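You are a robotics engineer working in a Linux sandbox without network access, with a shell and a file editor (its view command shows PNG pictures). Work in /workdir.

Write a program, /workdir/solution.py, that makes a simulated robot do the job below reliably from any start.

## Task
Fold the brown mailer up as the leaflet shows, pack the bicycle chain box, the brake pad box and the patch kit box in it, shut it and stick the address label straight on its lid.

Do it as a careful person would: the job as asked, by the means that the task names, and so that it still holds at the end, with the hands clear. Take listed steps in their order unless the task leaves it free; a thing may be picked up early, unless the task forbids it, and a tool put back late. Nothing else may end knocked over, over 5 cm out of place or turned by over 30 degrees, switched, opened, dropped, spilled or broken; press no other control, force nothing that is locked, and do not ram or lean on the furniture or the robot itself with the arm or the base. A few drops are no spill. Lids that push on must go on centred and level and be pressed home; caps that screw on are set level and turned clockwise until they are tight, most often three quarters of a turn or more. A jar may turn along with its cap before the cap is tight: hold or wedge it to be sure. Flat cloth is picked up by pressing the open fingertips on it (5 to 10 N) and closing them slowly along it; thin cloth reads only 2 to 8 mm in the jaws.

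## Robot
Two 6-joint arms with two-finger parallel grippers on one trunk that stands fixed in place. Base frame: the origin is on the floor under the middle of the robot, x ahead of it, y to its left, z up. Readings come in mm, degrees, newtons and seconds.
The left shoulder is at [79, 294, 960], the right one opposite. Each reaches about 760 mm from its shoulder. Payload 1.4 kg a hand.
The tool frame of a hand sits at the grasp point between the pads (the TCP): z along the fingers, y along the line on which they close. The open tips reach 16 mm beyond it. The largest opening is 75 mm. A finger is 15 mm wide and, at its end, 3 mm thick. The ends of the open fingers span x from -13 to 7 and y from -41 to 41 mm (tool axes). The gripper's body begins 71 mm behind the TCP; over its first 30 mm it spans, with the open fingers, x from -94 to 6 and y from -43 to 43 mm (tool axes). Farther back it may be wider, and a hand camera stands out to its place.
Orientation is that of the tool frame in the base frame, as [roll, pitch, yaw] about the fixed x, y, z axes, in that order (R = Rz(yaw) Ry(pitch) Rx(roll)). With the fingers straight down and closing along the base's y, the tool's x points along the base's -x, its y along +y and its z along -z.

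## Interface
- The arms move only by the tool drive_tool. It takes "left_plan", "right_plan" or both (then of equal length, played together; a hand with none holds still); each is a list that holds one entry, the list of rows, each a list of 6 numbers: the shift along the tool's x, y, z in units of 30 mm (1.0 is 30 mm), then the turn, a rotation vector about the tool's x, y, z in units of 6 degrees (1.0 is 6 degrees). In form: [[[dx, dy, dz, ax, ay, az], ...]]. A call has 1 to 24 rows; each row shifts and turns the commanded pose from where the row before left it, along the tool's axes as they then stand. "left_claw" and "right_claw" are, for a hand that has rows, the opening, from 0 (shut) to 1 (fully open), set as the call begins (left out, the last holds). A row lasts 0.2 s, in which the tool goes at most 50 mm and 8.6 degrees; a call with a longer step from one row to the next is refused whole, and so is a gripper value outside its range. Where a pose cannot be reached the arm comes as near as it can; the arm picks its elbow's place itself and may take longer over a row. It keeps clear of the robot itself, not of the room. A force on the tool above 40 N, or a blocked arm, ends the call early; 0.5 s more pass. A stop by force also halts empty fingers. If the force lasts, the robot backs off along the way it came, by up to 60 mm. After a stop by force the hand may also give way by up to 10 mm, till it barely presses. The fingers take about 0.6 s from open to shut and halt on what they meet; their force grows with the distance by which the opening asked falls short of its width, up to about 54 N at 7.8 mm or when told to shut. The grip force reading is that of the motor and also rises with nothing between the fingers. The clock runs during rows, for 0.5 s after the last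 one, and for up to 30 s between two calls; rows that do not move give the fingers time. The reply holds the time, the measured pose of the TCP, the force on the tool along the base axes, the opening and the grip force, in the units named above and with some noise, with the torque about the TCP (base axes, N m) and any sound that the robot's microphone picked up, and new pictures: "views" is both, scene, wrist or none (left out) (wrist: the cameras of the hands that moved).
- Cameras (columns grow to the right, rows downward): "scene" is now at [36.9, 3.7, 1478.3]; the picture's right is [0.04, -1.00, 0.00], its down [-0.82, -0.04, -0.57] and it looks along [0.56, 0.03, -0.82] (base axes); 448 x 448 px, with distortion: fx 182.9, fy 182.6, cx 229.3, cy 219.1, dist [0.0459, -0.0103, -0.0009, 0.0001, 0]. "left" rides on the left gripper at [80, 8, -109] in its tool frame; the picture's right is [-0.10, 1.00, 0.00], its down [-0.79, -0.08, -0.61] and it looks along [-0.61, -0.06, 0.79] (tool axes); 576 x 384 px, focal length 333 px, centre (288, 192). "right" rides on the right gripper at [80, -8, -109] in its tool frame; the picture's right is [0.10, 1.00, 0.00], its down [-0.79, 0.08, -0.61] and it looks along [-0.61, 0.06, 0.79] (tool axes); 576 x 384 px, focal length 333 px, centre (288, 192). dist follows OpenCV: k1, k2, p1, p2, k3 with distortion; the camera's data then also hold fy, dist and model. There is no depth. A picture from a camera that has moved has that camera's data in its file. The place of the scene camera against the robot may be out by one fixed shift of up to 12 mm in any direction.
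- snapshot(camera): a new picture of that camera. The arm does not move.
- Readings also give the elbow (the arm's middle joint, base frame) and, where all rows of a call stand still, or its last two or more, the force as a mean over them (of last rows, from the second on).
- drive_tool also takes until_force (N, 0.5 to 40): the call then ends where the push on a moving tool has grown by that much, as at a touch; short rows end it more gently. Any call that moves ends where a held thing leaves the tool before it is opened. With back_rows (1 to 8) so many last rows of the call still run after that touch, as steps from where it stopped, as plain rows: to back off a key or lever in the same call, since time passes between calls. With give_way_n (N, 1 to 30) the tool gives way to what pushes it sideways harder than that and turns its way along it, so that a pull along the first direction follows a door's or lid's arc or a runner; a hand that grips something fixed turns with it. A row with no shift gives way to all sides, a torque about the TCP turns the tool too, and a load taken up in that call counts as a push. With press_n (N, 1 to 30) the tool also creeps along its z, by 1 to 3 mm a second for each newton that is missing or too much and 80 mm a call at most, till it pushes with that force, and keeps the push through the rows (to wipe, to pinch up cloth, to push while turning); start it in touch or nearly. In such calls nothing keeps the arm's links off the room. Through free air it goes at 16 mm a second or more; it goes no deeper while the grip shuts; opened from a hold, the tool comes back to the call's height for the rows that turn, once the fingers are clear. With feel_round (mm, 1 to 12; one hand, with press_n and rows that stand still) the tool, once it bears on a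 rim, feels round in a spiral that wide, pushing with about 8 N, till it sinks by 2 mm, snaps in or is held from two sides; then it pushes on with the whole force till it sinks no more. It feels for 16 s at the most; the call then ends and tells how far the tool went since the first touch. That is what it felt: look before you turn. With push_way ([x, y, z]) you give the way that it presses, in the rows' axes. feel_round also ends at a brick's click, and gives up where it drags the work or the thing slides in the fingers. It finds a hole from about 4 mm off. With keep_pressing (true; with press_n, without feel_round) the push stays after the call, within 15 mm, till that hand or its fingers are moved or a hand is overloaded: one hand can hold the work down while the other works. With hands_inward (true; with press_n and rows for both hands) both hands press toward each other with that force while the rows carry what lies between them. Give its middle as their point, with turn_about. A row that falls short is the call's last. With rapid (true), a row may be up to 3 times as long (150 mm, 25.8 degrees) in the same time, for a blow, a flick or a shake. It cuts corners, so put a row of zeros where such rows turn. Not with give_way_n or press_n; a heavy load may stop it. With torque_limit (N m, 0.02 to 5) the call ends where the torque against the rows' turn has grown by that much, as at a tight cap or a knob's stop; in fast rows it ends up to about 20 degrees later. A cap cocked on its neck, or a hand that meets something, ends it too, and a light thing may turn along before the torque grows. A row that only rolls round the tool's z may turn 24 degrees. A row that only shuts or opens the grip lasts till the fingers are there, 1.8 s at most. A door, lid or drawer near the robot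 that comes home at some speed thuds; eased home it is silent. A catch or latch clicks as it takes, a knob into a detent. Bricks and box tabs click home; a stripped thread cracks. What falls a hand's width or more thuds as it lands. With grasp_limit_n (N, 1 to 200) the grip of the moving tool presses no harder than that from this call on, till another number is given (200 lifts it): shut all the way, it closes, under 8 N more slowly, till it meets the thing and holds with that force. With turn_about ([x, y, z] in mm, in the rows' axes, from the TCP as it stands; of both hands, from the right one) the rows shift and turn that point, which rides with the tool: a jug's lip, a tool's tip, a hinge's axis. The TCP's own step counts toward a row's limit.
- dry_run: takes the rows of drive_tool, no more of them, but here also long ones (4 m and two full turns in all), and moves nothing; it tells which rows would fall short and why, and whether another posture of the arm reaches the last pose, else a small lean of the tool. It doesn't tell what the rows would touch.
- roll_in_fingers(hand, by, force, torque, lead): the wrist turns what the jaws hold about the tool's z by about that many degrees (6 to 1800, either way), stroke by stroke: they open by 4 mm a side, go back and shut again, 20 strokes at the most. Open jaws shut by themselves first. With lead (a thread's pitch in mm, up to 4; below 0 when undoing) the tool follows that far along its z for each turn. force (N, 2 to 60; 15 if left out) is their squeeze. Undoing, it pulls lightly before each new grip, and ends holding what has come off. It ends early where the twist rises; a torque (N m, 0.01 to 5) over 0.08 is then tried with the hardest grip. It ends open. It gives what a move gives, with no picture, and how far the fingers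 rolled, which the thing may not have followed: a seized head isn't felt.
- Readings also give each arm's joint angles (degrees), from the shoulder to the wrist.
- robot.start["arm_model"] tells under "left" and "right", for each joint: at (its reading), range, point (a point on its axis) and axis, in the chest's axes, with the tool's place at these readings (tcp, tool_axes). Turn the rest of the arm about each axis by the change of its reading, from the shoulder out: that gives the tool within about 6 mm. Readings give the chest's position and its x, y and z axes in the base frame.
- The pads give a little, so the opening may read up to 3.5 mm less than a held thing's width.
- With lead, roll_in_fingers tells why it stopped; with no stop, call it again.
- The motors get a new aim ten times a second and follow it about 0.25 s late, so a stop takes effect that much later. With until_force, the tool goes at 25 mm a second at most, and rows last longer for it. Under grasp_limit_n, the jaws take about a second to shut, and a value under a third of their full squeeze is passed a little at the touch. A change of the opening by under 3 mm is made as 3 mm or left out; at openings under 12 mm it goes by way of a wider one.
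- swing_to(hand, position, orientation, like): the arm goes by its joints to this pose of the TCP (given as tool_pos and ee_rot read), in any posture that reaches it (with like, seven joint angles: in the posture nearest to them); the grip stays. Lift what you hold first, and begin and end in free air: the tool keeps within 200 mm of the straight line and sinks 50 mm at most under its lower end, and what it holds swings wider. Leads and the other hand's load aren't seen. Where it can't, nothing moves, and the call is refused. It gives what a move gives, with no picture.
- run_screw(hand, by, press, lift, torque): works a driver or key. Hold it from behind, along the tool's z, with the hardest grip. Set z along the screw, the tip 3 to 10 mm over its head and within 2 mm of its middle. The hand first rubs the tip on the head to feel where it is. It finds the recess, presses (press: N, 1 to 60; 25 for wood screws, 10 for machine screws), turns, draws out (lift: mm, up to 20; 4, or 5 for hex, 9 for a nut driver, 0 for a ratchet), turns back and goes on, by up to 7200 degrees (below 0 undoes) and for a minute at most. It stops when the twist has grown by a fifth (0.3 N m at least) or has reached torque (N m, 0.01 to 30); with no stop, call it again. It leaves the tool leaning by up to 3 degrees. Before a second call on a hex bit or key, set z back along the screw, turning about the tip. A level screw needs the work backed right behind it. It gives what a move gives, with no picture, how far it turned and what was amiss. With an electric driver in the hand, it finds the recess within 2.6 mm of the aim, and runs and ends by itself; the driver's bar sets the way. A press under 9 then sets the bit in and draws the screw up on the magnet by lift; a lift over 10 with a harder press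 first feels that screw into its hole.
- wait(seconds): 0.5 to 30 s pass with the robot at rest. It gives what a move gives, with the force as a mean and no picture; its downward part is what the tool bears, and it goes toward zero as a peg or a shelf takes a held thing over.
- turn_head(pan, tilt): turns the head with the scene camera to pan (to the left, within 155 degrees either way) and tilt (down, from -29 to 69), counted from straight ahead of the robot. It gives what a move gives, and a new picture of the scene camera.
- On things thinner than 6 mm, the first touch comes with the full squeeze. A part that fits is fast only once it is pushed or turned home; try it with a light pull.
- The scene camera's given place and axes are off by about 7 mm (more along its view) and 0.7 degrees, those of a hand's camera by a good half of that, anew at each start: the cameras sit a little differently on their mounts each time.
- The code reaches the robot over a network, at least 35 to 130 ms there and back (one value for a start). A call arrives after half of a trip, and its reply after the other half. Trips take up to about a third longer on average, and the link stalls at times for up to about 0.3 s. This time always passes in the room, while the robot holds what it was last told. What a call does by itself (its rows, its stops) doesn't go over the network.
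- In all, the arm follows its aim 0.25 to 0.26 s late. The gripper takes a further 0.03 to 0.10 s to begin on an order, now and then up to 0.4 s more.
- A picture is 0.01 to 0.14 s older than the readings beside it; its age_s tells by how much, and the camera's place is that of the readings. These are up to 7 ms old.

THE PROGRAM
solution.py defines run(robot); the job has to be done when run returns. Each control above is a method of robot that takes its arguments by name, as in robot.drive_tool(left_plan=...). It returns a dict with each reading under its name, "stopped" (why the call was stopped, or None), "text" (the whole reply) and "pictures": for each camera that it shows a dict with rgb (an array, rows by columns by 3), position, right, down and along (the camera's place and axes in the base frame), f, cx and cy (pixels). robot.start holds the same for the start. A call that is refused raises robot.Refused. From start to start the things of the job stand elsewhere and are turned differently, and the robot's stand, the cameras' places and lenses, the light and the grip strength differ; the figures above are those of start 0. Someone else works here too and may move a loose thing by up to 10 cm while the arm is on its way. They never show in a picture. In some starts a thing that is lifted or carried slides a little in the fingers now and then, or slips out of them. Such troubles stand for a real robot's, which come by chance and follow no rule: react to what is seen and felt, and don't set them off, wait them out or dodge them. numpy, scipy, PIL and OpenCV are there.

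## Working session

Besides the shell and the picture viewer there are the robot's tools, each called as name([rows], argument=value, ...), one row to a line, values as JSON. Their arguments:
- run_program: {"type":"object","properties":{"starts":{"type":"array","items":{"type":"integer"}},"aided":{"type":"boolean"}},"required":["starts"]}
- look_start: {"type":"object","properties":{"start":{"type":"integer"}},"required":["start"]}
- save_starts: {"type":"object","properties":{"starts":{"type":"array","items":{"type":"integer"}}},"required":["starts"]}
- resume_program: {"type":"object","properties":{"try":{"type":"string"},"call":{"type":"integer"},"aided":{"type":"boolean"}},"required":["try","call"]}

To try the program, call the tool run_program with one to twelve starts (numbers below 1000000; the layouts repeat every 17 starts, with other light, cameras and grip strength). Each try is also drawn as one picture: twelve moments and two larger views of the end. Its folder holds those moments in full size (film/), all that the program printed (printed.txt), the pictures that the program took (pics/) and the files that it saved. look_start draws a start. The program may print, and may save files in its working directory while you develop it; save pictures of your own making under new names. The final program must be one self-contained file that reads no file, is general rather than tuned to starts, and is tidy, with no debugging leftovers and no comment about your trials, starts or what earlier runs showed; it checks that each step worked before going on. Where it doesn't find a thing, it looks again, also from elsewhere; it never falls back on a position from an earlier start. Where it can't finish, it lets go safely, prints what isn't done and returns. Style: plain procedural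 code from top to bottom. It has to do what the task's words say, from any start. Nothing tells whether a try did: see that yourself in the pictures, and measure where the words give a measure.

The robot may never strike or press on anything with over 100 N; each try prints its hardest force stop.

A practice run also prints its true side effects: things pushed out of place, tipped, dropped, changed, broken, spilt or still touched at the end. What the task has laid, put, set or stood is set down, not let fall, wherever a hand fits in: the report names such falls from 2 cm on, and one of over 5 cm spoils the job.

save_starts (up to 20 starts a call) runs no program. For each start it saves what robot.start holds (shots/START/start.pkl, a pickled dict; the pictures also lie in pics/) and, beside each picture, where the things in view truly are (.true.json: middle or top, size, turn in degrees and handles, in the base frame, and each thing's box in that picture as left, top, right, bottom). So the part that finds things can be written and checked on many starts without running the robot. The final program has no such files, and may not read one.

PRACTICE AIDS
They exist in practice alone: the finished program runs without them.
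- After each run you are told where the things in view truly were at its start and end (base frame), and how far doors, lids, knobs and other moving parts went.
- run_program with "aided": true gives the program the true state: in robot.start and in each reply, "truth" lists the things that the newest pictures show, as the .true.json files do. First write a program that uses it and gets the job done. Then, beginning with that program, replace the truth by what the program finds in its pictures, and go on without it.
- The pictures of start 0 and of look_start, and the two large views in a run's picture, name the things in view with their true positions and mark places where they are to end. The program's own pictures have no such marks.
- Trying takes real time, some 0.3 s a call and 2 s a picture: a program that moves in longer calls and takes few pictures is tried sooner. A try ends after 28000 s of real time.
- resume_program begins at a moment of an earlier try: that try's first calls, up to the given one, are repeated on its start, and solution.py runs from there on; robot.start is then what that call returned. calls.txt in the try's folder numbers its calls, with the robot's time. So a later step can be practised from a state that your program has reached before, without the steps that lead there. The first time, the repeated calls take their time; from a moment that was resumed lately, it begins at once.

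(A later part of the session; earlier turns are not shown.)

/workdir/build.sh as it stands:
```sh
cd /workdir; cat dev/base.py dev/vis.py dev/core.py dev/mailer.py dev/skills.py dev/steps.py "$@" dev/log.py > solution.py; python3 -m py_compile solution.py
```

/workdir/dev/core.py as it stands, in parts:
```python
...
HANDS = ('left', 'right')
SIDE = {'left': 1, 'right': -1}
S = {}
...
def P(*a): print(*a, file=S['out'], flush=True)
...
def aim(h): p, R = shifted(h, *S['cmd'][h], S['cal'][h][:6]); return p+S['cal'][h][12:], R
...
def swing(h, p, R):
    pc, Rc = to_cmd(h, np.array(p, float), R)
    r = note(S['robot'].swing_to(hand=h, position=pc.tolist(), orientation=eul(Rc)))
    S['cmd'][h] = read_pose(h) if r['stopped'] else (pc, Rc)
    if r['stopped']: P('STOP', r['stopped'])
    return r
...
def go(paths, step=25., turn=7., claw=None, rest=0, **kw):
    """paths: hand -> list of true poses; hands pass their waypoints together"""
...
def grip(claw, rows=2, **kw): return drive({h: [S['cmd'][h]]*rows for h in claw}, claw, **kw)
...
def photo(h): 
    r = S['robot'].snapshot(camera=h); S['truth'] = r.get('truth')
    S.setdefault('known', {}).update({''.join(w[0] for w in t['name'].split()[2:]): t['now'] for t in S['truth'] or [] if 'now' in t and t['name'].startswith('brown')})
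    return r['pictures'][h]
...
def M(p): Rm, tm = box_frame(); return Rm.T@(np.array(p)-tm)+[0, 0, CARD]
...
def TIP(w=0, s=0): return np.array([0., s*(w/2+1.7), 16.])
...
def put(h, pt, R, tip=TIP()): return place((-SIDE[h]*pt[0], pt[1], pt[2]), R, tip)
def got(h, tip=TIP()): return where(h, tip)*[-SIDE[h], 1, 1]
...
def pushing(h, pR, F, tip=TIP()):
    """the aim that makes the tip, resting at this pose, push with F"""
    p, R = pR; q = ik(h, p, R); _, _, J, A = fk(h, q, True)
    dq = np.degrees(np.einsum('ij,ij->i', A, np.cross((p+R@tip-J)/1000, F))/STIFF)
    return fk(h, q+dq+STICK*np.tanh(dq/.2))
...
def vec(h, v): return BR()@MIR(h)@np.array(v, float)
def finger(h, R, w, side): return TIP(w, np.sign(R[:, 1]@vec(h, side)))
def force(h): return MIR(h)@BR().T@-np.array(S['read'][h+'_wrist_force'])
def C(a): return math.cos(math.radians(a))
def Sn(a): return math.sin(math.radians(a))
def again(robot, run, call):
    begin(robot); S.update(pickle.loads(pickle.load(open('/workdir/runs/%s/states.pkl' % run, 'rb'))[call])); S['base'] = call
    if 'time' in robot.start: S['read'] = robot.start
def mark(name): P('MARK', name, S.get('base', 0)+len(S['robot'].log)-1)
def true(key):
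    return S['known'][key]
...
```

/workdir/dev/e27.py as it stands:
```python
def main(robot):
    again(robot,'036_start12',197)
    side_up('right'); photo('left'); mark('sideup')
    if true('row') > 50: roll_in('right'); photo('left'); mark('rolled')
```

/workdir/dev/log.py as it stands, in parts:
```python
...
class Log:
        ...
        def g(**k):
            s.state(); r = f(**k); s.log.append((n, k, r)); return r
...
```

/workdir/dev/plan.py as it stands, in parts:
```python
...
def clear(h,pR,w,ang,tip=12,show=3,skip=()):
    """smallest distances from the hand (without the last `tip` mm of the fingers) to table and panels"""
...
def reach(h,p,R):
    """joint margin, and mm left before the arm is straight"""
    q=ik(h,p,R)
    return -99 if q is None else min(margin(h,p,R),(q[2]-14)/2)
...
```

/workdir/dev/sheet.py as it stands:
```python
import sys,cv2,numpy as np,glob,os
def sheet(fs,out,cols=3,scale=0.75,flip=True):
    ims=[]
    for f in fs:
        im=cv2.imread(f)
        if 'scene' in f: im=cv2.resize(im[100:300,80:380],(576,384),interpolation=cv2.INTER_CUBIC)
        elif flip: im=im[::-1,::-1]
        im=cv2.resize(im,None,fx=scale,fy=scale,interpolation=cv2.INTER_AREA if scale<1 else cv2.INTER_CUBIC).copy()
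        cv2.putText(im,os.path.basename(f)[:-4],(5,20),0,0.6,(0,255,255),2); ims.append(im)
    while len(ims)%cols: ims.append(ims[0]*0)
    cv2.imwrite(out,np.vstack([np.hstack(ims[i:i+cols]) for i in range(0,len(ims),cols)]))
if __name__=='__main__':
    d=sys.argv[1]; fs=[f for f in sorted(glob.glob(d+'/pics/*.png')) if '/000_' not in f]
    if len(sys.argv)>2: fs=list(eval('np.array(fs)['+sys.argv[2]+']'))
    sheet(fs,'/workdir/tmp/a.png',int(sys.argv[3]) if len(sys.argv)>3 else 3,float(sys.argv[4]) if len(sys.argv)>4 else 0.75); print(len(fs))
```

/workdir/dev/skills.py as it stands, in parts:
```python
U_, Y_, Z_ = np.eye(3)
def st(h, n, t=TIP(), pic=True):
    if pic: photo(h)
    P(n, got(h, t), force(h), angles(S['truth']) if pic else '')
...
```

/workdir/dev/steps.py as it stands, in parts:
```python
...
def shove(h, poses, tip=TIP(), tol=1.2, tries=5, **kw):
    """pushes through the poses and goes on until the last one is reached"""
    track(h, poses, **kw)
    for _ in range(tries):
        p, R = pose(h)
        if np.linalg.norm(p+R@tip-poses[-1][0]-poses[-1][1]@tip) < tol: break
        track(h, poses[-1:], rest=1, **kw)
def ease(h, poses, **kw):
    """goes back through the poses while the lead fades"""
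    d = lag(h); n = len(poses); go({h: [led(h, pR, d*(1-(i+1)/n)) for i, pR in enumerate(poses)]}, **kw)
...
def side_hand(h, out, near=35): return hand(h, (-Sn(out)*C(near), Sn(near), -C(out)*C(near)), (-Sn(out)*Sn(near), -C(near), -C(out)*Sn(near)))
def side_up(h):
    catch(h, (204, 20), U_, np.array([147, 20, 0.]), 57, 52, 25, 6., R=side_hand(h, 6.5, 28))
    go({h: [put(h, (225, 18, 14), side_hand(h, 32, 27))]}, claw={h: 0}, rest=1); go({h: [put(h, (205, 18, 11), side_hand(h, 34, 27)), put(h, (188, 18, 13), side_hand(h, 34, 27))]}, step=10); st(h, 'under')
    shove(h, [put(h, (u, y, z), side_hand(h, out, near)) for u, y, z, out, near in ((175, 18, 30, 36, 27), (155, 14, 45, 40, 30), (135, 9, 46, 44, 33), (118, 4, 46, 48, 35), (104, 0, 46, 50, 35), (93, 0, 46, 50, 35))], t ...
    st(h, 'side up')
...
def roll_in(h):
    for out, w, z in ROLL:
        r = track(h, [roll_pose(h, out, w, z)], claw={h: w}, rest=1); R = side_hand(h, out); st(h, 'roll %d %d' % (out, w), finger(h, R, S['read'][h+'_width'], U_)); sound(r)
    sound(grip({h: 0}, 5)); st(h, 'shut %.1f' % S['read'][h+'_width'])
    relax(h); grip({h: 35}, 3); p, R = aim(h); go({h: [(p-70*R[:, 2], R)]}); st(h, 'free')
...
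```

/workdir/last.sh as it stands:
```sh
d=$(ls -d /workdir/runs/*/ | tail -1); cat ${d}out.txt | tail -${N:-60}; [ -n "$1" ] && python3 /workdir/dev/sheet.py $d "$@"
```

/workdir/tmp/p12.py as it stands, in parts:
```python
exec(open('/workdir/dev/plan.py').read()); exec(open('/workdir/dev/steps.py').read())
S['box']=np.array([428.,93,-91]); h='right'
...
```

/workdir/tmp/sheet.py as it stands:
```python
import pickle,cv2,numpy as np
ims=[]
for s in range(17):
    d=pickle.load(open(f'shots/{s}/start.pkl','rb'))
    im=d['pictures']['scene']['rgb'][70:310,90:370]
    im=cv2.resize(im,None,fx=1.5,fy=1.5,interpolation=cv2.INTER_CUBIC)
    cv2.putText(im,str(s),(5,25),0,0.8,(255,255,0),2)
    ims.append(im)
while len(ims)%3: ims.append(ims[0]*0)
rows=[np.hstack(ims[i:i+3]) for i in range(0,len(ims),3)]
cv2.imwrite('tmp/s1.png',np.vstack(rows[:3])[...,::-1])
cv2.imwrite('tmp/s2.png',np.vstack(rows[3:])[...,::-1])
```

resume_program(try="036_start12", call=197, aided=true)

```text
start 12: the program ran to its end; ended at 288 s after 27 calls; force stops 0; side effects: spares mailer left side is still touched; picture: runs/037_start12/film.png
truly, at the start (base frame, mm): brown mailer middle [404.0, 88.0, 751.0], turned -74.0 degrees; bicycle chain box middle [394.0, 456.0, 760.0], turned -21.0 degrees; brown mailer inside top [408.0, 89.0, 753.0], turned -74.0 degrees; brake pad box middle [646.0, 288.0, 759.0], turned -110.0 degrees; patch kit box middle [405.0, -228.0, 760.0], turned 27.0 degrees; address label middle [615.0, -127.0, 826.0], turned -114.0 degrees; brown mailer left wall top middle [363.0, 229.0, 751.0], turned to -0.0 degrees (shut 90.0, open 0.0); brown mailer left inner wall middle [355.0, 258.0, 751.0], turned to -0.0 degrees (shut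 90.0, open 0.0); brown mailer left outer wall middle [372.0, 199.0, 751.0], turned to -0.0 degrees (shut 90.0, open 0.0); brown mailer left front ear middle [302.0, 169.0, 751.0], turned to -0.0 degrees (shut 90.0, open 0.0); brown mailer right front ear middle [361.0, -35.0, 751.0], turned to -0.0 degrees (shut 90.0, open 0.0); brown mailer left back ear middle [447.0, 211.0, 751.0], turned to 0.0 degrees (shut 90.0, open 0.0); brown mailer front wall middle [331.0, 67.0, 751.0], turned to 0.0 degrees (shut 90.0, open 0.0); brown mailer right outer wall middle [436.0, -24.0, 751.0], turned to -0.0 degrees (shut 90.0, open 0.0); brown mailer right wall top middle [445.0, -53.0, 751.0], turned to -0.0 degrees (shut 90.0, open 0.0); brown mailer right inner wall middle [453.0, -82.0, 751.0], turned to -0.0 degrees (shut 90.0, open 0.0)
truly, at the end (base frame, mm): brown mailer middle [425.0, 95.0, 752.0], turned -89.0 degrees; bicycle chain box middle [394.0, 456.0, 760.0], turned -21.0 degrees; brown mailer inside top [429.0, 95.0, 753.0], turned -89.0 degrees; brake pad box middle [646.0, 288.0, 759.0], turned -110.0 degrees; address label middle [615.0, -127.0, 826.0], turned -114.0 degrees; brown mailer left outer wall middle [423.0, 211.0, 751.0], turned to 0.0 degrees (shut 90.0, open 0.0); brown mailer left wall top middle [423.0, 242.0, 752.0], turned to 1.1 degrees (shut 90.0, open 0.0); brown mailer right front ear middle [392.0, 3.0, 781.0], turned to 73.7 degrees (shut 90.0, open 0.0); brown mailer right back ear middle [464.0, 5.0, 783.0], turned to 76.2 degrees (shut 90.0, open 0.0); brown mailer left back ear middle [480.0, 202.0, 776.0], turned to -0.6 degrees (shut 90.0, open 0.0); brown mailer left inner wall middle [422.0, 271.0, 753.0], turned to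 0.9 degrees (shut 90.0, open 0.0); brown mailer right outer wall middle [427.0, -21.0, 752.0], turned to -0.2 degrees (shut 90.0, open 0.0); brown mailer left front ear middle [368.0, 200.0, 777.0], turned to -1.2 degrees (shut 90.0, open 0.0); brown mailer right wall top middle [427.0, -52.0, 752.0], turned to 0.4 degrees (shut 90.0, open 0.0); brown mailer right inner wall middle [427.0, -82.0, 752.0], turned to 0.6 degrees (shut 90.0, open 0.0); brown mailer right lid wing middle [507.0, -1.0, 849.0], turned to 0.2 degrees (shut 90.0, open 0.0)
truly, parts that move: brown mailer left wall top turns from 90 (shut) to 0 (open) degrees: -0 at the start, -0 to 1.2 on the way, 1.1 at the end; brown mailer left inner wall turns from 90 (shut) to 0 (open) degrees: -0 at the start, -0 to 0.9 on the way, 0.9 at the end; brown mailer left outer wall turns from 90 (shut) to 0 (open) degrees: -0 at the start, -0 to 0.1 on the way, 0 at the end; brown mailer left front ear turns from 90 (shut) to 0 (open) degrees: -0 at the start, -1.2 to -0 on the way, -1.2 at the end; brown mailer right front ear turns from 90 (shut) to 0 (open) degrees: -0 at the start, -0 to 130.1 on the way, 73.7 at the end; brown mailer left back ear turns from 90 (shut) to 0 (open) degrees: 0 at the start, -0.6 to 0 on the way, -0.6 at the end; brown mailer front wall turns from 90 (shut) to 0 (open) degrees: 0 at the start, 0 to 78.1 on the way, 77.8 at the end; brown mailer right outer wall turns from 90 (shut) to 0 (open) degrees: -0 at the start, -0.2 to 2.6 on the way, -0.2 at the end
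```

```bash
cd /workdir; sh last.sh ':' 4 0.6 | sed -E 's/ (l[a-z]*)=-?[012]\b//g'
```

```text
top [193.7  14.1  28.5] [-6.7 -1.  -0.5] rbe=76 rfe=74 riw=14 row=2 rwt=14 B[425  95 751] -89 t0
out [216.5  19.8  30.4] [ 1.4 -0.6 -0.2] rbe=76 rfe=74 riw=1 B[425  95 752] -89 t0
under [188.8  16.2  13.8] [-1.8  0.9 -0.9] rbe=76 riw=1 B[425  95 752] -89 t0
side up [93.9 -0.2 46. ] [-1.6  2.9 -2.6] rbe=76 rfe=74 riw=1 B[425  95 752] -89 t0
MARK sideup 224
6
```

```bash
cd /workdir; python3 - <<'E'
s=open('dev/steps.py').read()
a=s.index('def side_up'); b=s.index("    go({h: [put(h, (225, 18, 14)")
s=s[:a]+'''def side_catch(h, n=6., y=-18):
    R = side_hand(h, 6.5, 32); t = finger(h, R, 50, U_)+[5, 0, 0]; pivot = np.array([147, y, 0.]); way = lambda a: U_*C(a)+Z_*Sn(a)
    arc = lambda a, r: put(h, pivot+way(a)*r, R, t)
    push = lambda a, r, F: pushing(h, arc(a, r), vec(h, F), t)
    def polar(): g = got(h, t)-pivot; return math.degrees(math.atan2(g[2], g[0])), np.hypot(g[0], g[2])
    swing(h, *put(h, pivot+U_*67+Z_*45, R, t)); grip({h: 50})
    go({h: [put(h, pivot+U_*67+Z_*6, R, t), push(0, 67, -2*Z_)]}, step=8, rest=1)
    go({h: [push(0, 59, -U_-2*Z_), push(0, 59, -.6*n*U_-2*Z_)]}, step=6, rest=1)
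    go({h: [push(0, polar()[1], -n*U_-2*Z_)]}, step=6, rest=1)
    for _ in range(8):
        a, r = polar(); P('   %.0f %.0f' % (a, r), force(h))
        if a > 35: break
        go({h: [push(max(a, 0)+9, r, -n*way(a)+(.7+a/20)*way(a+90))]}, step=5)
    shove(h, [arc(a, r) for a, r in ((48, 53), (60, 49), (70, 46), (80, 45))], tol=3); st(h, 'top', t); S['robot'].wait(seconds=2)
    ease(h, [arc(60, 45), arc(40, 45), put(h, (215, y, 22), R, t)], step=8); go({h: [put(h, (235, y, 60), R, t)]}); st(h, 'out', t)
def side_up(h):
    side_catch(h); mark('caught')
    go({h: [put(h, (225, 0, 50), side_hand(h, 32, 27))]}, claw={h: 0}, rest=1)
'''+s[b:].replace("(225, 18, 14)","(222, 0, 14)").replace("(205, 18, 11)","(205, 0, 11)").replace("(188, 18, 13)","(186, 0, 13)").replace("(175, 18, 30, 36, 27), (155, 14, 45, 40, 30), (135, 9, 46, 44, 33), (118, 4, 46","(172, 0, 30, 36, 27), (155, 0, 45, 40, 30), (135, 0, 46, 44, 33), (118, 0, 46")
open('dev/steps.py','w').write(s)
E
cat > tmp/p9.py <<'E'
exec(open('/workdir/dev/plan.py').read()); exec(open('/workdir/dev/steps.py').read())
S['box']=np.array([430.,93,-90]); A=dict(fw=85,bw=84)
for h in HANDS:
  R=side_hand(h,6.5,32); t=finger(h,R,50,U_)+[5,0,0]
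  for a,r in ((0,57),(48,53),(80,45)): pR=put(h,(147+r*C(a),-18,r*Sn(a)),R,t); print(round(reach(h,*pR)),clear(h,pR,50,dict(A,**{h[0]+'wt':a/2,h[0]+'iw':a/2,h[0]+'fe':76,h[0]+'be':76}),8,4))
E
python3 tmp/p9.py; sh build.sh dev/e27.py
```

```text
37 liw/f+ 4 table/f+ 6 lwt/f- 10 low/f- 11
39 liw/f+ 0 llw/f- 31 lfe/f- 32 lbe/f- 39
40 liw/f+ -1 lfe/f- 8 fw/f- 26 lbe/f- 29
52 riw/f- 4 table/f- 6 rwt/f+ 10 row/f+ 11
52 riw/f- 0 rlw/f+ 31 rfe/f+ 32 rbe/f+ 39
49 riw/f- -1 rfe/f+ 8 fw/f+ 26 rbe/f+ 29
```

resume_program(try="036_start12", call=197, aided=true)

```text
start 12: the program ran to its end; ended at 295 s after 35 calls; force stops 0; side effects: spares mailer left side is still touched; spares mailer right front ear is still touched; picture: runs/038_start12/film.png
truly, at the start (base frame, mm): brown mailer middle [404.0, 88.0, 751.0], turned -74.0 degrees; bicycle chain box middle [394.0, 456.0, 760.0], turned -21.0 degrees; brown mailer inside top [408.0, 89.0, 753.0], turned -74.0 degrees; brake pad box middle [646.0, 288.0, 759.0], turned -110.0 degrees; patch kit box middle [405.0, -228.0, 760.0], turned 27.0 degrees; address label middle [615.0, -127.0, 826.0], turned -114.0 degrees; brown mailer left wall top middle [363.0, 229.0, 751.0], turned to -0.0 degrees (shut 90.0, open 0.0); brown mailer left inner wall middle [355.0, 258.0, 751.0], turned to -0.0 degrees (shut 90.0, open 0.0); brown mailer left outer wall middle [372.0, 199.0, 751.0], turned to -0.0 degrees (shut 90.0, open 0.0); brown mailer left front ear middle [302.0, 169.0, 751.0], turned to -0.0 degrees (shut 90.0, open 0.0); brown mailer right front ear middle [361.0, -35.0, 751.0], turned to -0.0 degrees (shut 90.0, open 0.0); brown mailer left back ear middle [447.0, 211.0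, 751.0], turned to 0.0 degrees (shut 90.0, open 0.0); brown mailer front wall middle [331.0, 67.0, 751.0], turned to 0.0 degrees (shut 90.0, open 0.0); brown mailer right outer wall middle [436.0, -24.0, 751.0], turned to -0.0 degrees (shut 90.0, open 0.0); brown mailer right wall top middle [445.0, -53.0, 751.0], turned to -0.0 degrees (shut 90.0, open 0.0); brown mailer right inner wall middle [453.0, -82.0, 751.0], turned to -0.0 degrees (shut 90.0, open 0.0)
truly, at the end (base frame, mm): brown mailer middle [429.0, 95.0, 752.0], turned -88.0 degrees; bicycle chain box middle [394.0, 456.0, 760.0], turned -21.0 degrees; brown mailer inside top [433.0, 95.0, 753.0], turned -88.0 degrees; brake pad box middle [646.0, 288.0, 759.0], turned -110.0 degrees; address label middle [615.0, -127.0, 826.0], turned -114.0 degrees; brown mailer left outer wall middle [424.0, 210.0, 751.0], turned to -0.0 degrees (shut 90.0, open 0.0); brown mailer left wall top middle [422.0, 241.0, 752.0], turned to 1.1 degrees (shut 90.0, open 0.0); brown mailer right front ear middle [398.0, 2.0, 781.0], turned to 73.4 degrees (shut 90.0, open 0.0); brown mailer left back ear middle [481.0, 203.0, 776.0], turned to -0.6 degrees (shut 90.0, open 0.0); brown mailer left inner wall middle [421.0, 271.0, 753.0], turned to 0.9 degrees (shut 90.0, open 0.0); brown mailer right outer wall middle [434.0, -21.0, 752.0], turned to 0.2 degrees (shut 90.0, open 0.0); brown mailer right back ear middle [470.0, 6.0, 783.0], turned to 76.2 degrees (shut 90.0, open 0.0); brown mailer left front ear middle [369.0, 198.0, 777.0], turned to -1.2 degrees (shut 90.0, open 0.0); brown mailer right inner wall middle [436.0, -68.0, 776.0], turned to 58.6 degrees (shut 90.0, open 0.0); brown mailer right wall top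 middle [435.0, -52.0, 752.0], turned to 3.4 degrees (shut 90.0, open 0.0); brown mailer right lid wing middle [513.0, 1.0, 849.0], turned to 0.2 degrees (shut 90.0, open 0.0)
truly, parts that move: brown mailer left wall top turns from 90 (shut) to 0 (open) degrees: -0 at the start, -0 to 1.2 on the way, 1.1 at the end; brown mailer left inner wall turns from 90 (shut) to 0 (open) degrees: -0 at the start, -0 to 0.9 on the way, 0.9 at the end; brown mailer left outer wall turns from 90 (shut) to 0 (open) degrees: -0 at the start, -0 to 1.1 on the way, -0 at the end; brown mailer left front ear turns from 90 (shut) to 0 (open) degrees: -0 at the start, -1.2 to -0 on the way, -1.2 at the end; brown mailer right front ear turns from 90 (shut) to 0 (open) degrees: -0 at the start, -0 to 73.7 on the way, 73.4 at the end; brown mailer left back ear turns from 90 (shut) to 0 (open) degrees: 0 at the start, -0.6 to 0 on the way, -0.6 at the end; brown mailer front wall turns from 90 (shut) to 0 (open) degrees: 0 at the start, 0 to 0 on the way, 0 at the end; brown mailer right outer wall turns from 90 (shut) to 0 (open) degrees: -0 at the start, -0.6 to 10 on the way, 0.2 at the end
```

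```bash
cd /workdir; sh last.sh ':' 4 0.6 | sed -E 's/ (l[a-z]*)=-?[012]\b//g'
```

```text
   -1 54 [-7.6  1.6 -3.1]
   8 54 [-5.8  0.8  0.7]
   13 54 [-6.9  0.7  0.8]
   18 54 [-6.3 -0.   0.1]
   24 55 [-8.2  2.3 -0.9]
   29 55 [-6.7  1.1 -1.2]
   34 55 [-6.  -0.6 -0.7]
   40 55 [-6.3 -0.9 -1.4]
top [154.5 -18.   42. ] [-0.2  1.  -0.4] rbe=76 rfe=74 riw=42 rwt=4 B[429  95 752] -88 t0
out [232.2 -17.5  58.9] [ 0.5 -0.8  1.7] rfe=74 riw=31 row=-1 rwt=2 B[429  95 752] -88 t0
MARK caught 219
under [188.4  -0.5  14.3] [-0.8  1.6 -1.2] rfe=74 riw=36 rwt=3 B[429  95 752] -88 t0
side up [92.6 -0.3 44.8] [-1.2 -0.6 -0.7] rbe=76 rfe=73 riw=59 rwt=3 B[429  95 752] -88 t0
MARK sideup 232
6
```

View /workdir/tmp/a.png

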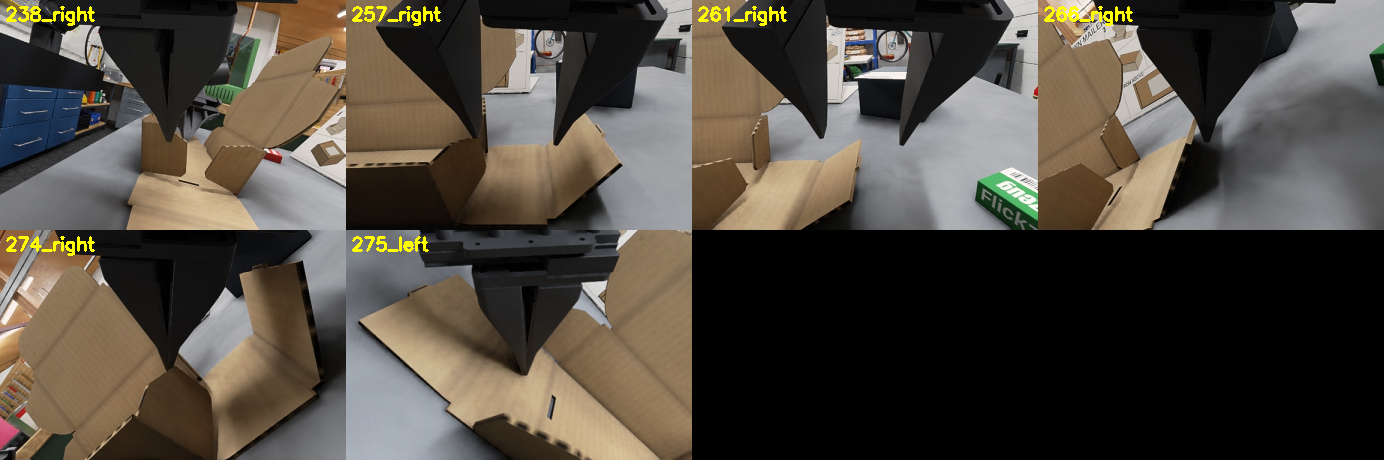

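```bash
cd /workdir; python3 - <<'E'
exec(open('/workdir/dev/plan.py').read())
run='038_start12'; L=pickle.load(open(f'/workdir/runs/{run}/log.pkl','rb')); ST=pickle.load(open(f'/workdir/runs/{run}/states.pkl','rb')); b=min(ST)
exec(open('/workdir/dev/steps.py').read()); h='right'
for i in range(10,len(L)):
    if 'time' not in L[i][2]: continue
    S.update(pickle.loads(ST[b+i])); R=side_hand(h,6.5,32); w=S['read'][h+'_width']; t=finger(h,R,w,U_)+[5,0,0]; p,Ra=aim(h)
    print(b+i,got(h,t),M(p+Ra@t),force(h),w)
E
grep -o "right inner wall turns[^;]*\|right wall top turns[^;]*" -r runs/038_start12/*.txt | head
```

```text
207 [195.5 -22.9  26.1] [147.9 -11.   43.6] [-6.7  1.1 -1.2] 50.8
208 [192.7 -22.9  30.9] [145.6 -12.4  46. ] [-6.  -0.6 -0.7] 50.8
209 [189.3 -23.2  35.3] [142.6 -14.3  47.9] [-6.3 -0.9 -1.4] 50.8
210 [184.7 -22.8  40. ] [136.1  -9.2  52.7] [-9.8  4.1 -2.9] 50.8
211 [171.4 -22.4  48.2] [123.   -5.2  55.7] [-7.4  5.5 -7.2] 50.8
212 [126.2  -7.2  50.6] [114.6  -1.1  50.9] [-1.3  2.9  0.4] 50.4
213 [141.2 -13.2  44.6] [143.2 -11.3  42.9] [-3.5  3.   1.1] 50.4
214 [154.7 -18.   41.9] [157.  -16.2  42.6] [-0.2  1.  -0.4] 50.4
216 [154.7 -18.   41.9] [157.  -16.2  42.6] [-0.2  1.  -0.4] 50.4
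217 [214.7 -19.5  20.3] [215.2 -18.   22. ] [ 2.1 -1.4  0.6] 50.4
218 [232.4 -17.5  58.9] [235.2 -18.   60. ] [ 0.5 -0.8  1.7] 50.4
220 [225.   -4.8  49.2] [225.2  -4.5  47.2] [-0.5 -0.6 -1.1] 0.0
221 [223.1  -3.2  13.5] [222.2  -4.5  11.2] [0.3 0.8 0.5] 0.0
222 [188.5  -5.   11.4] [186.1  -4.5  10.2] [-0.8  1.6 -1.2] 0.0
224 [174.3  -4.2  22.9] [169.6  -4.   25.9] [-0.6 -2.2  3.7] 0.0
225 [157.   -3.2  41.3] [150.   -4.5  45.1] [-0.4 -0.2  1.9] 0.0
226 [132.8  -3.8  48.3] [127.4  -6.1  46.9] [-1.3 -1.2 -1.4] 0.0
227 [116.6  -3.7  42.4] [111.8  -6.8  41.2] [-2.8 -0.8 -3.3] 0.0
228 [100.7  -7.5  42.1] [98.1 -7.4 41.6] [-2.   3.3 -1.8] 0.0
229 [90.  -4.9 45.2] [89.3 -4.  42.3] [-0.4 -1.3  0.4] 0.0
230 [91.5 -4.4 41.6] [91.2 -3.2 39.8] [-1.2 -0.6 -0.7] 0.0
```

```bash
cd /workdir; python3 - <<'E'
s=open('dev/steps.py').read()
a=s.index('    for _ in range(8):\n        a, r = polar()'); b=s.index("def side_up")
s=s[:a]+'''    for _ in range(10):
        a, r = polar(); P('   %.0f %.0f' % (a, r), force(h))
        if a > 46: break
        go({h: [push(max(a, 0)+(9 if a < 5 else 13), r, -n*way(a+3)+(.7+a/22)*way(a+90))]}, step=5)
    st(h, 'top', t); S['robot'].wait(seconds=1.5)
    go({h: [push(a-8, r, -.7*n*way(a-8)), push(a-16, r, -.4*n*way(a-16)), arc(a-22, r), arc(a-26, r+20), put(h, (235, y, 60), R, t)]}, step=7); st(h, 'out', t)
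'''+s[b:]
s=s.replace("((172, 0, 30, 36, 27), (155, 0, 45, 40, 30), (135, 0, 46, 44, 33), (118, 0, 46, 48, 35), (104, 0, 46, 50, 35), (93, 0, 46, 50, 35))","((175, 0, 19, 36, 27), (160, 0, 26, 38, 29), (145, 0, 30, 41, 31), (130, 0, 33, 44, 33), (116, 0, 37, 48, 35), (104, 0, 41, 50, 35), (93, 0, 44, 50, 35))").replace("(222, 0, 14)","(222, 0, 12)").replace("(205, 0, 11)","(205, 0, 9)").replace("(186, 0, 13)","(186, 0, 10)")
open('dev/steps.py','w').write(s)
E
sh build.sh dev/e27.py
```

```text
(no output)
```

resume_program(try="036_start12", call=197, aided=true)

```text
start 12: the program ran to its end; ended at 296 s after 33 calls; force stops 0; side effects: spares mailer left side is still touched; spares mailer right inner is still touched; picture: runs/039_start12/film.png
truly, at the start (base frame, mm): brown mailer middle [404.0, 88.0, 751.0], turned -74.0 degrees; bicycle chain box middle [394.0, 456.0, 760.0], turned -21.0 degrees; brown mailer inside top [408.0, 89.0, 753.0], turned -74.0 degrees; brake pad box middle [646.0, 288.0, 759.0], turned -110.0 degrees; patch kit box middle [405.0, -228.0, 760.0], turned 27.0 degrees; address label middle [615.0, -127.0, 826.0], turned -114.0 degrees; brown mailer left wall top middle [363.0, 229.0, 751.0], turned to -0.0 degrees (shut 90.0, open 0.0); brown mailer left inner wall middle [355.0, 258.0, 751.0], turned to -0.0 degrees (shut 90.0, open 0.0); brown mailer left outer wall middle [372.0, 199.0, 751.0], turned to -0.0 degrees (shut 90.0, open 0.0); brown mailer left front ear middle [302.0, 169.0, 751.0], turned to -0.0 degrees (shut 90.0, open 0.0); brown mailer right front ear middle [361.0, -35.0, 751.0], turned to -0.0 degrees (shut 90.0, open 0.0); brown mailer left back ear middle [447.0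, 211.0, 751.0], turned to 0.0 degrees (shut 90.0, open 0.0); brown mailer front wall middle [331.0, 67.0, 751.0], turned to 0.0 degrees (shut 90.0, open 0.0); brown mailer right outer wall middle [436.0, -24.0, 751.0], turned to -0.0 degrees (shut 90.0, open 0.0); brown mailer right wall top middle [445.0, -53.0, 751.0], turned to -0.0 degrees (shut 90.0, open 0.0); brown mailer right inner wall middle [453.0, -82.0, 751.0], turned to -0.0 degrees (shut 90.0, open 0.0)
truly, at the end (base frame, mm): brown mailer middle [427.0, 99.0, 751.0], turned -88.0 degrees; bicycle chain box middle [394.0, 456.0, 760.0], turned -21.0 degrees; brown mailer inside top [431.0, 99.0, 753.0], turned -88.0 degrees; brake pad box middle [646.0, 288.0, 759.0], turned -110.0 degrees; address label middle [615.0, -127.0, 826.0], turned -114.0 degrees; brown mailer left outer wall middle [424.0, 215.0, 751.0], turned to -0.0 degrees (shut 90.0, open 0.0); brown mailer left wall top middle [423.0, 246.0, 752.0], turned to 1.1 degrees (shut 90.0, open 0.0); brown mailer right front ear middle [396.0, 7.0, 781.0], turned to 73.7 degrees (shut 90.0, open 0.0); brown mailer right inner wall middle [432.0, -39.0, 784.0], turned to 29.6 degrees (shut 90.0, open 0.0); brown mailer left back ear middle [481.0, 207.0, 776.0], turned to -0.6 degrees (shut 90.0, open 0.0); brown mailer left inner wall middle [422.0, 276.0, 753.0], turned to 0.9 degrees (shut 90.0, open 0.0); brown mailer right outer wall middle [431.0, -17.0, 751.0], turned to -0.0 degrees (shut 90.0, open 0.0); brown mailer right back ear middle [468.0, 10.0, 783.0], turned to 76.2 degrees (shut 90.0, open 0.0); brown mailer left front ear middle [369.0, 203.0, 777.0], turned to -1.2 degrees (shut 90.0, open 0.0); brown mailer right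 wall top middle [432.0, -45.0, 755.0], turned to 76.1 degrees (shut 90.0, open 0.0); brown mailer right lid wing middle [511.0, 4.0, 849.0], turned to 0.2 degrees (shut 90.0, open 0.0)
truly, parts that move: brown mailer left wall top turns from 90 (shut) to 0 (open) degrees: -0 at the start, -0 to 1.2 on the way, 1.1 at the end; brown mailer left inner wall turns from 90 (shut) to 0 (open) degrees: -0 at the start, -0 to 0.9 on the way, 0.9 at the end; brown mailer left outer wall turns from 90 (shut) to 0 (open) degrees: -0 at the start, -0 to -0 on the way, -0 at the end; brown mailer left front ear turns from 90 (shut) to 0 (open) degrees: -0 at the start, -1.2 to -0 on the way, -1.2 at the end; brown mailer right front ear turns from 90 (shut) to 0 (open) degrees: -0 at the start, -0 to 78.1 on the way, 73.7 at the end; brown mailer left back ear turns from 90 (shut) to 0 (open) degrees: 0 at the start, -0.6 to 0 on the way, -0.6 at the end; brown mailer front wall turns from 90 (shut) to 0 (open) degrees: 0 at the start, 0 to 0 on the way, 0 at the end; brown mailer right outer wall turns from 90 (shut) to 0 (open) degrees: -0 at the start, -0.2 to 11.2 on the way, -0 at the end
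```

```bash
cd /workdir; sh last.sh '1:' 4 0.6 | sed -E 's/ (l[a-z]*)=-?[012]\b//g'
```

```text
   -1 54 [-7.2  1.9 -2.8]
   6 54 [-5.7 -0.   1. ]
   15 54 [-6.6  1.4  1.4]
   23 55 [-7.5  0.6 -0.8]
   30 55 [-7.4  1.  -0.4]
   38 55 [-7.3 -1.  -2.5]
   43 54 [-6.7  1.2 -2.4]
   50 55 [-8.4  4.5 -4. ]
top [182.  -23.1  42. ] [-8.4  4.5 -4. ] rbe=76 rfe=74 riw=31 rwt=19 B[425  95 751] -89 t0
out [234.8 -17.6  59.1] [ 0.8 -2.   0.4] rfe=74 riw=14 rwt=7 B[425  95 752] -89 t0
MARK caught 213
under [201.6  -0.5   4.7] [-6.3  1.9 -1.5] rfe=74 riw=13 rwt=5 B[425  95 752] -89 t0
side up [92.1 -0.3 45.5] [ 0.   0.2 -1.2] rbe=76 rfe=74 riw=30 rwt=76 B[427  99 752] -88 t0
MARK sideup 230
5
```

```bash
cd /workdir; cat > tmp/tr.py <<'E'
exec(open('/workdir/dev/plan.py').read()); exec(open('/workdir/dev/steps.py').read())
run,a,z,h=sys.argv[1],int(sys.argv[2]),int(sys.argv[3]),sys.argv[4]; L=pickle.load(open(f'/workdir/runs/{run}/log.pkl','rb')); ST=pickle.load(open(f'/workdir/runs/{run}/states.pkl','rb')); b=min(ST)
for i in range(a-b,min(z-b+1,len(L))):
    if 'time' not in L[i][2]: continue
    S.update(pickle.loads(ST[b+i])); w=S['read'][h+'_width']; t=TIP(); p,Ra=aim(h)
    print(b+i,got(h,t),M(p+Ra@t)*[-SIDE[h],1,1],force(h),w)
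E
python3 tmp/tr.py 039_start12 213 230 right
```

```text
214 [224.6   0.3  52.2] [225.  -0.  50.] [ 0.8 -2.  -0.8] 0.0
215 [222.1   0.8  13.5] [222.   0.  12.] [-0.8  0.2 -1.1] 0.0
216 [201.6  -0.5   4.7] [186.  -0.  10.] [-6.3  1.9 -1.5] 0.0
218 [199.3  -0.6   5.3] [159.5  -0.8  24.8] [-13.7   0.9  -4.8] 0.0
219 [135.8   0.4  40.2] [120.8  -6.   47.4] [-1.6  0.6 -0.6] 0.0
220 [134.7   0.2  39. ] [129.8  -6.1  37.1] [-0.8 -2.2 -1.6] 0.0
221 [132.   -0.1  32.7] [124.9  -6.4  31. ] [-3.4  0.2 -3.1] 0.0
222 [117.6  -0.8  35.4] [109.   -6.6  35.2] [-2.2 -0.4 -2.6] 0.0
223 [103.4  -1.5  40.9] [95.4 -6.1 40.7] [-1.1 -1.   0.3] 0.0
224 [90.6 -1.8 45.7] [84.8 -4.8 43.7] [-1.3  0.7 -0.2] 0.0
225 [87.8 -1.9 45.4] [87.1 -3.  42. ] [-0.7  0.6 -0.5] 0.0
226 [89.9 -0.4 45.3] [92.3 -1.1 40.6] [-0.1 -0.6 -0.1] 0.0
227 [90.9 -0.3 45.4] [95.4 -0.8 39.4] [ 1.2 -0.1 -1.3] 0.0
228 [92.1 -0.3 45.5] [97.5 -0.6 37.9] [ 0.   0.2 -1.2] 0.0
```

View /workdir/tmp/a.png

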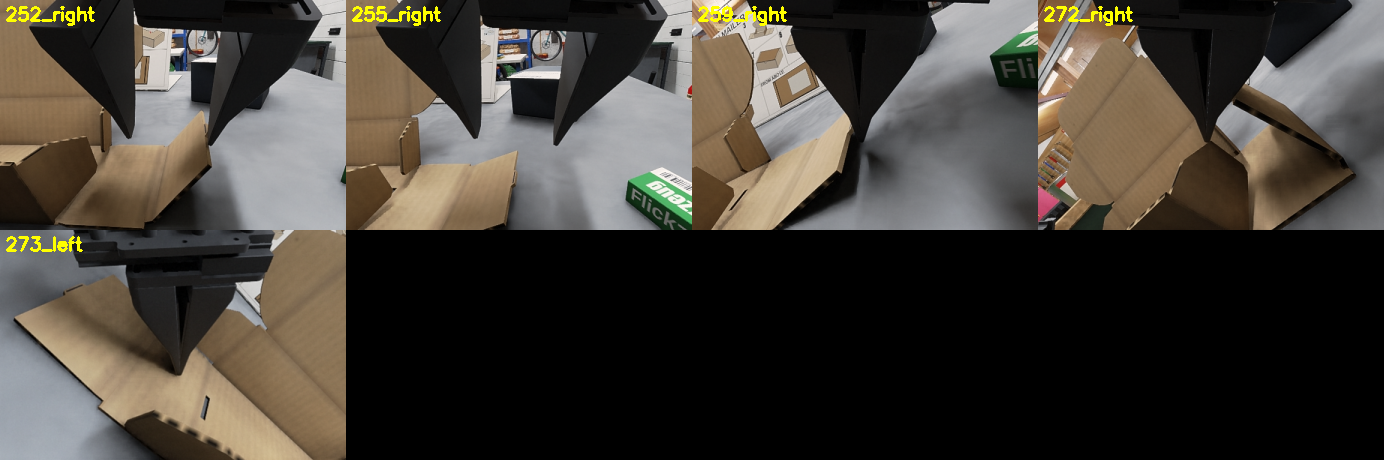

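```bash
cd /workdir; python3 - <<'E'
s=open('dev/steps.py').read()
a=s.index('def side_up'); b=s.index("ROLL = ")
s=s[:a]+'''RAISE = ((204, 9, 44, 25), (196, 16, 44, 25), (184, 36, 45, 27), (166, 58, 46, 30), (141, 75, 48, 33), (118, 78, 50, 35), (104, 68, 50, 35), (96, 55, 50, 35), (92, 44, 50, 35))
def side_up(h):
    at_ = lambda u, z, out, near: put(h, (u, -14, z) if u > 130 else (u, 0, z), side_hand(h, out, near))
    go({h: [at_(228, 50, 44, 25)]}, claw={h: 0}, rest=1); go({h: [at_(222, 9, 44, 25), at_(*RAISE[0])]}, step=10); st(h, 'under')
    for k in (RAISE[1:3], RAISE[3:5], RAISE[5:7], RAISE[7:]): go({h: [at_(*x) for x in k]}, step=6); st(h, 'raise')
    shove(h, [at_(*RAISE[-1])], tol=2); st(h, 'side up')
'''+s[b:]
open('dev/steps.py','w').write(s)
E
cat > tmp/p9.py <<'E'
exec(open('/workdir/dev/plan.py').read()); exec(open('/workdir/dev/steps.py').read())
S['box']=np.array([430.,93,-90]); A=dict(fw=85,bw=84)
for h in HANDS:
  for u,z,out,near in RAISE: pR=put(h,(u,-14 if u>130 else 0,z),side_hand(h,out,near)); print(round(reach(h,*pR)),clear(h,pR,0,dict(A,**{h[0]+'fe':76,h[0]+'be':76}),8,3,skip=(h[0]+'iw',)))
E
python3 tmp/p9.py
cat > dev/e27.py <<'E'
def main(robot):
    again(robot,'039_start12',213)
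    side_up('right'); photo('left'); mark('sideup')
    if true('row') > 50: roll_in('right'); photo('left'); mark('rolled')
E
sh build.sh dev/e27.py
```

```text
40 table/f+ 9 lwt/f- 54 low/f- 60
41 table/f+ 16 lwt/f- 49 low/f- 55
40 table/f+ 35 lwt/f- 52 low/f- 56
40 table/f+ 57 lwt/f+ 58 low/f+ 61
37 lfe/f- 56 fw/f- 66 lbe/f- 67
36 lfe/f+ 41 lbe/f+ 47 llw/f- 50
35 lfe/f+ 25 lbe/f+ 33 llw/f- 43
34 lfe/f+ 10 lbe/f+ 20 llw/f- 37
34 lfe/f+ 0 lbe/f+ 12 llw/f- 34
41 table/f- 9 rwt/f+ 54 row/f+ 60
41 table/f- 16 rwt/f+ 49 row/f+ 55
40 table/f- 35 rwt/f- 52 row/f+ 56
38 table/f- 57 rwt/f- 58 row/f- 61
37 rfe/f+ 56 fw/f+ 66 rbe/f+ 67
40 rfe/f- 41 rbe/f- 47 rlw/f+ 50
41 rfe/f- 25 rbe/f- 33 rlw/f+ 43
42 rfe/f- 10 rbe/f- 20 rlw/f+ 37
42 rfe/f- 0 rbe/f- 12 rlw/f+ 34
```

resume_program(try="039_start12", call=213, aided=true)

```text
start 12: the program ran to its end; ended at 317 s after 42 calls; force stops 0; side effects: spares mailer left side is still touched; picture: runs/040_start12/film.png
truly, at the start (base frame, mm): brown mailer middle [404.0, 88.0, 751.0], turned -74.0 degrees; bicycle chain box middle [394.0, 456.0, 760.0], turned -21.0 degrees; brown mailer inside top [408.0, 89.0, 753.0], turned -74.0 degrees; brake pad box middle [646.0, 288.0, 759.0], turned -110.0 degrees; patch kit box middle [405.0, -228.0, 760.0], turned 27.0 degrees; address label middle [615.0, -127.0, 826.0], turned -114.0 degrees; brown mailer left wall top middle [363.0, 229.0, 751.0], turned to -0.0 degrees (shut 90.0, open 0.0); brown mailer left inner wall middle [355.0, 258.0, 751.0], turned to -0.0 degrees (shut 90.0, open 0.0); brown mailer left outer wall middle [372.0, 199.0, 751.0], turned to -0.0 degrees (shut 90.0, open 0.0); brown mailer left front ear middle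 [302.0, 169.0, 751.0], turned to -0.0 degrees (shut 90.0, open 0.0); brown mailer right front ear middle [361.0, -35.0, 751.0], turned to -0.0 degrees (shut 90.0, open 0.0); brown mailer left back ear middle [447.0, 211.0, 751.0], turned to 0.0 degrees (shut 90.0, open 0.0); brown mailer front wall middle [331.0, 67.0, 751.0], turned to 0.0 degrees (shut 90.0, open 0.0); brown mailer right outer wall middle [436.0, -24.0, 751.0], turned to -0.0 degrees (shut 90.0, open 0.0); brown mailer right wall top middle [445.0, -53.0, 751.0], turned to -0.0 degrees (shut 90.0, open 0.0); brown mailer right inner wall middle [453.0, -82.0, 751.0], turned to -0.0 degrees (shut 90.0, open 0.0)
truly, at the end (base frame, mm): brown mailer middle [425.0, 95.0, 752.0], turned -89.0 degrees; bicycle chain box middle [394.0, 456.0, 760.0], turned -21.0 degrees; brown mailer inside top [429.0, 95.0, 753.0], turned -89.0 degrees; brake pad box middle [646.0, 288.0, 759.0], turned -110.0 degrees; patch kit box middle [405.0, -228.0, 760.0], turned 27.0 degrees; address label middle [615.0, -127.0, 826.0], turned -114.0 degrees; brown mailer left outer wall middle [423.0, 211.0, 751.0], turned to 0.0 degrees (shut 90.0, open 0.0); brown mailer left wall top middle [423.0, 242.0, 752.0], turned to 1.1 degrees (shut 90.0, open 0.0); brown mailer left inner wall middle [422.0, 272.0, 753.0], turned to 0.9 degrees (shut 90.0, open 0.0); brown mailer left back ear middle [484.0, 202.0, 775.0], turned to -0.2 degrees (shut 90.0, open 0.0); brown mailer right inner wall middle [427.0, -2.0, 820.0], turned to 72.0 degrees (shut 90.0, open 0.0); brown mailer left front ear middle [364.0, 200.0, 775.0], turned to -0.6 degrees (shut 90.0, open 0.0); brown mailer right front ear middle [387.0, 6.0, 784.0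], turned to 81.3 degrees (shut 90.0, open 0.0); brown mailer right wall top middle [427.0, -23.0, 802.0], turned to 14.4 degrees (shut 90.0, open 0.0); brown mailer right outer wall middle [427.0, -8.0, 775.0], turned to 58.9 degrees (shut 90.0, open 0.0); brown mailer front wall middle [366.0, 94.0, 777.0], turned to 67.4 degrees (shut 90.0, open 0.0)
truly, parts that move: brown mailer left wall top turns from 90 (shut) to 0 (open) degrees: -0 at the start, -0 to 1.2 on the way, 1.1 at the end; brown mailer left inner wall turns from 90 (shut) to 0 (open) degrees: -0 at the start, -0 to 0.9 on the way, 0.9 at the end; brown mailer left outer wall turns from 90 (shut) to 0 (open) degrees: -0 at the start, -0 to 2.8 on the way, 0 at the end; brown mailer left front ear turns from 90 (shut) to 0 (open) degrees: -0 at the start, -1.2 to -0 on the way, -0.6 at the end; brown mailer right front ear turns from 90 (shut) to 0 (open) degrees: -0 at the start, -0 to 146.9 on the way, 81.3 at the end; brown mailer left back ear turns from 90 (shut) to 0 (open) degrees: 0 at the start, -0.7 to 0 on the way, -0.2 at the end; brown mailer front wall turns from 90 (shut) to 0 (open) degrees: 0 at the start, 0 to 77.8 on the way, 67.4 at the end; brown mailer right outer wall turns from 90 (shut) to 0 (open) degrees: -0 at the start, -0 to 105.7 on the way, 58.9 at the end
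```

```bash
cd /workdir; sh last.sh '1:' 4 0.6 | sed -E 's/ (l[a-z]*)=-?[012]\b//g'
```

```text
under [205.1 -15.   10.4] [-1.5  1.7 -0.6] rfe=74 riw=14 rwt=7 B[425  95 752] -89 t0
raise [190.4 -14.6  29.7] [-2.3 -0.7 -0.1] rfe=74 riw=23 row=3 rwt=13 B[425  95 751] -89 t0
raise [148.3 -13.8  68.3] [-1.3 -1.4  2.9] low=3 rbe=76 rfe=74 riw=25 row=32 rwt=15 B[425  95 756] -89 t3
raise [110.   -0.1  65.3] [-1.9  1.  -1.6] rbe=82 rfe=83 riw=16 row=70 rwt=10 B[425  95 753] -89 t1
raise [96.5  0.7 43.7] [-2.4  1.  -0.9] rbe=87 rfe=88 riw=14 row=84 rwt=7 B[425  95 752] -89 t0
side up [92.4  0.6 43.4] [-2.7  1.2 -1.5] rbe=89 rfe=89 riw=14 row=89 rwt=7 B[425  95 752] -89 t0
MARK sideup 228
roll 50 20 [101.2   0.3  33. ] [-4.9  0.3 -0.2] rbe=102 rfe=106 riw=14 row=94 rwt=7 B[425  95 755] -89 t2
roll 50 40 [111.1  -2.2  23.7] [-6.  -2.7  3.9] low=3 rbe=118 rfe=127 riw=14 row=98 rwt=7 B[425  95 756] -89 t3
roll 48 60 [76.5  2.  56.8] [-5.3  0.7 -0.8] low=3 rbe=138 rfe=141 riw=19 row=103 rwt=11 B[425  95 756] -89 t3
roll 36 58 [77.   2.1 50.2] [-2.9  0.1 -0.5] rbe=144 rfe=147 riw=26 row=106 rwt=16 B[425  95 752] -89 t0
roll 24 55 [78.5  1.6 50.3] [-2.4  1.1 -1.1] rbe=133 rfe=135 riw=33 row=105 rwt=26 B[425  95 751] -89 t0
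roll 12 52 [80.5  2.  46.5] [-0.9  0.9 -6.1] rbe=129 rfe=131 riw=38 row=103 rwt=43 B[425  95 751] -89 t0
roll 4 46 [84.   3.1 41. ] [ 0.4  1.1 -5.8] rbe=122 rfe=125 riw=41 row=103 rwt=59 B[425  95 751] -89 t0
roll 0 36 [82.9  4.  44.3] [ -4.8   7.1 -12.9] rbe=120 rfe=122 riw=64 row=103 rwt=42 B[425  95 751] -89 t0
roll 0 24 [82.6  4.6 44.6] [ -2.9  10.  -24.4] rbe=115 rfe=115 riw=100 row=102 rwt=12 B[425  95 751] -89 t0
roll 0 12 [85.7  3.5 38.9] [ -5.7  13.9 -30. ] rbe=110 rfe=110 riw=116 row=100 rwt=-3 B[425  95 751] -89 t0
shut 23.4 [73.6  3.3 39.9] [ -5.7  13.9 -30.8] rbe=106 rfe=106 riw=119 row=98 rwt=-2 B[425  95 751] -89 t0
free [ 74.4 -37.3  94. ] [-0.8 -0.7  1.2] fw=67 rfe=81 riw=72 row=59 rwt=14 B[425  95 752] -89 t0
MARK rolled 255
20
```

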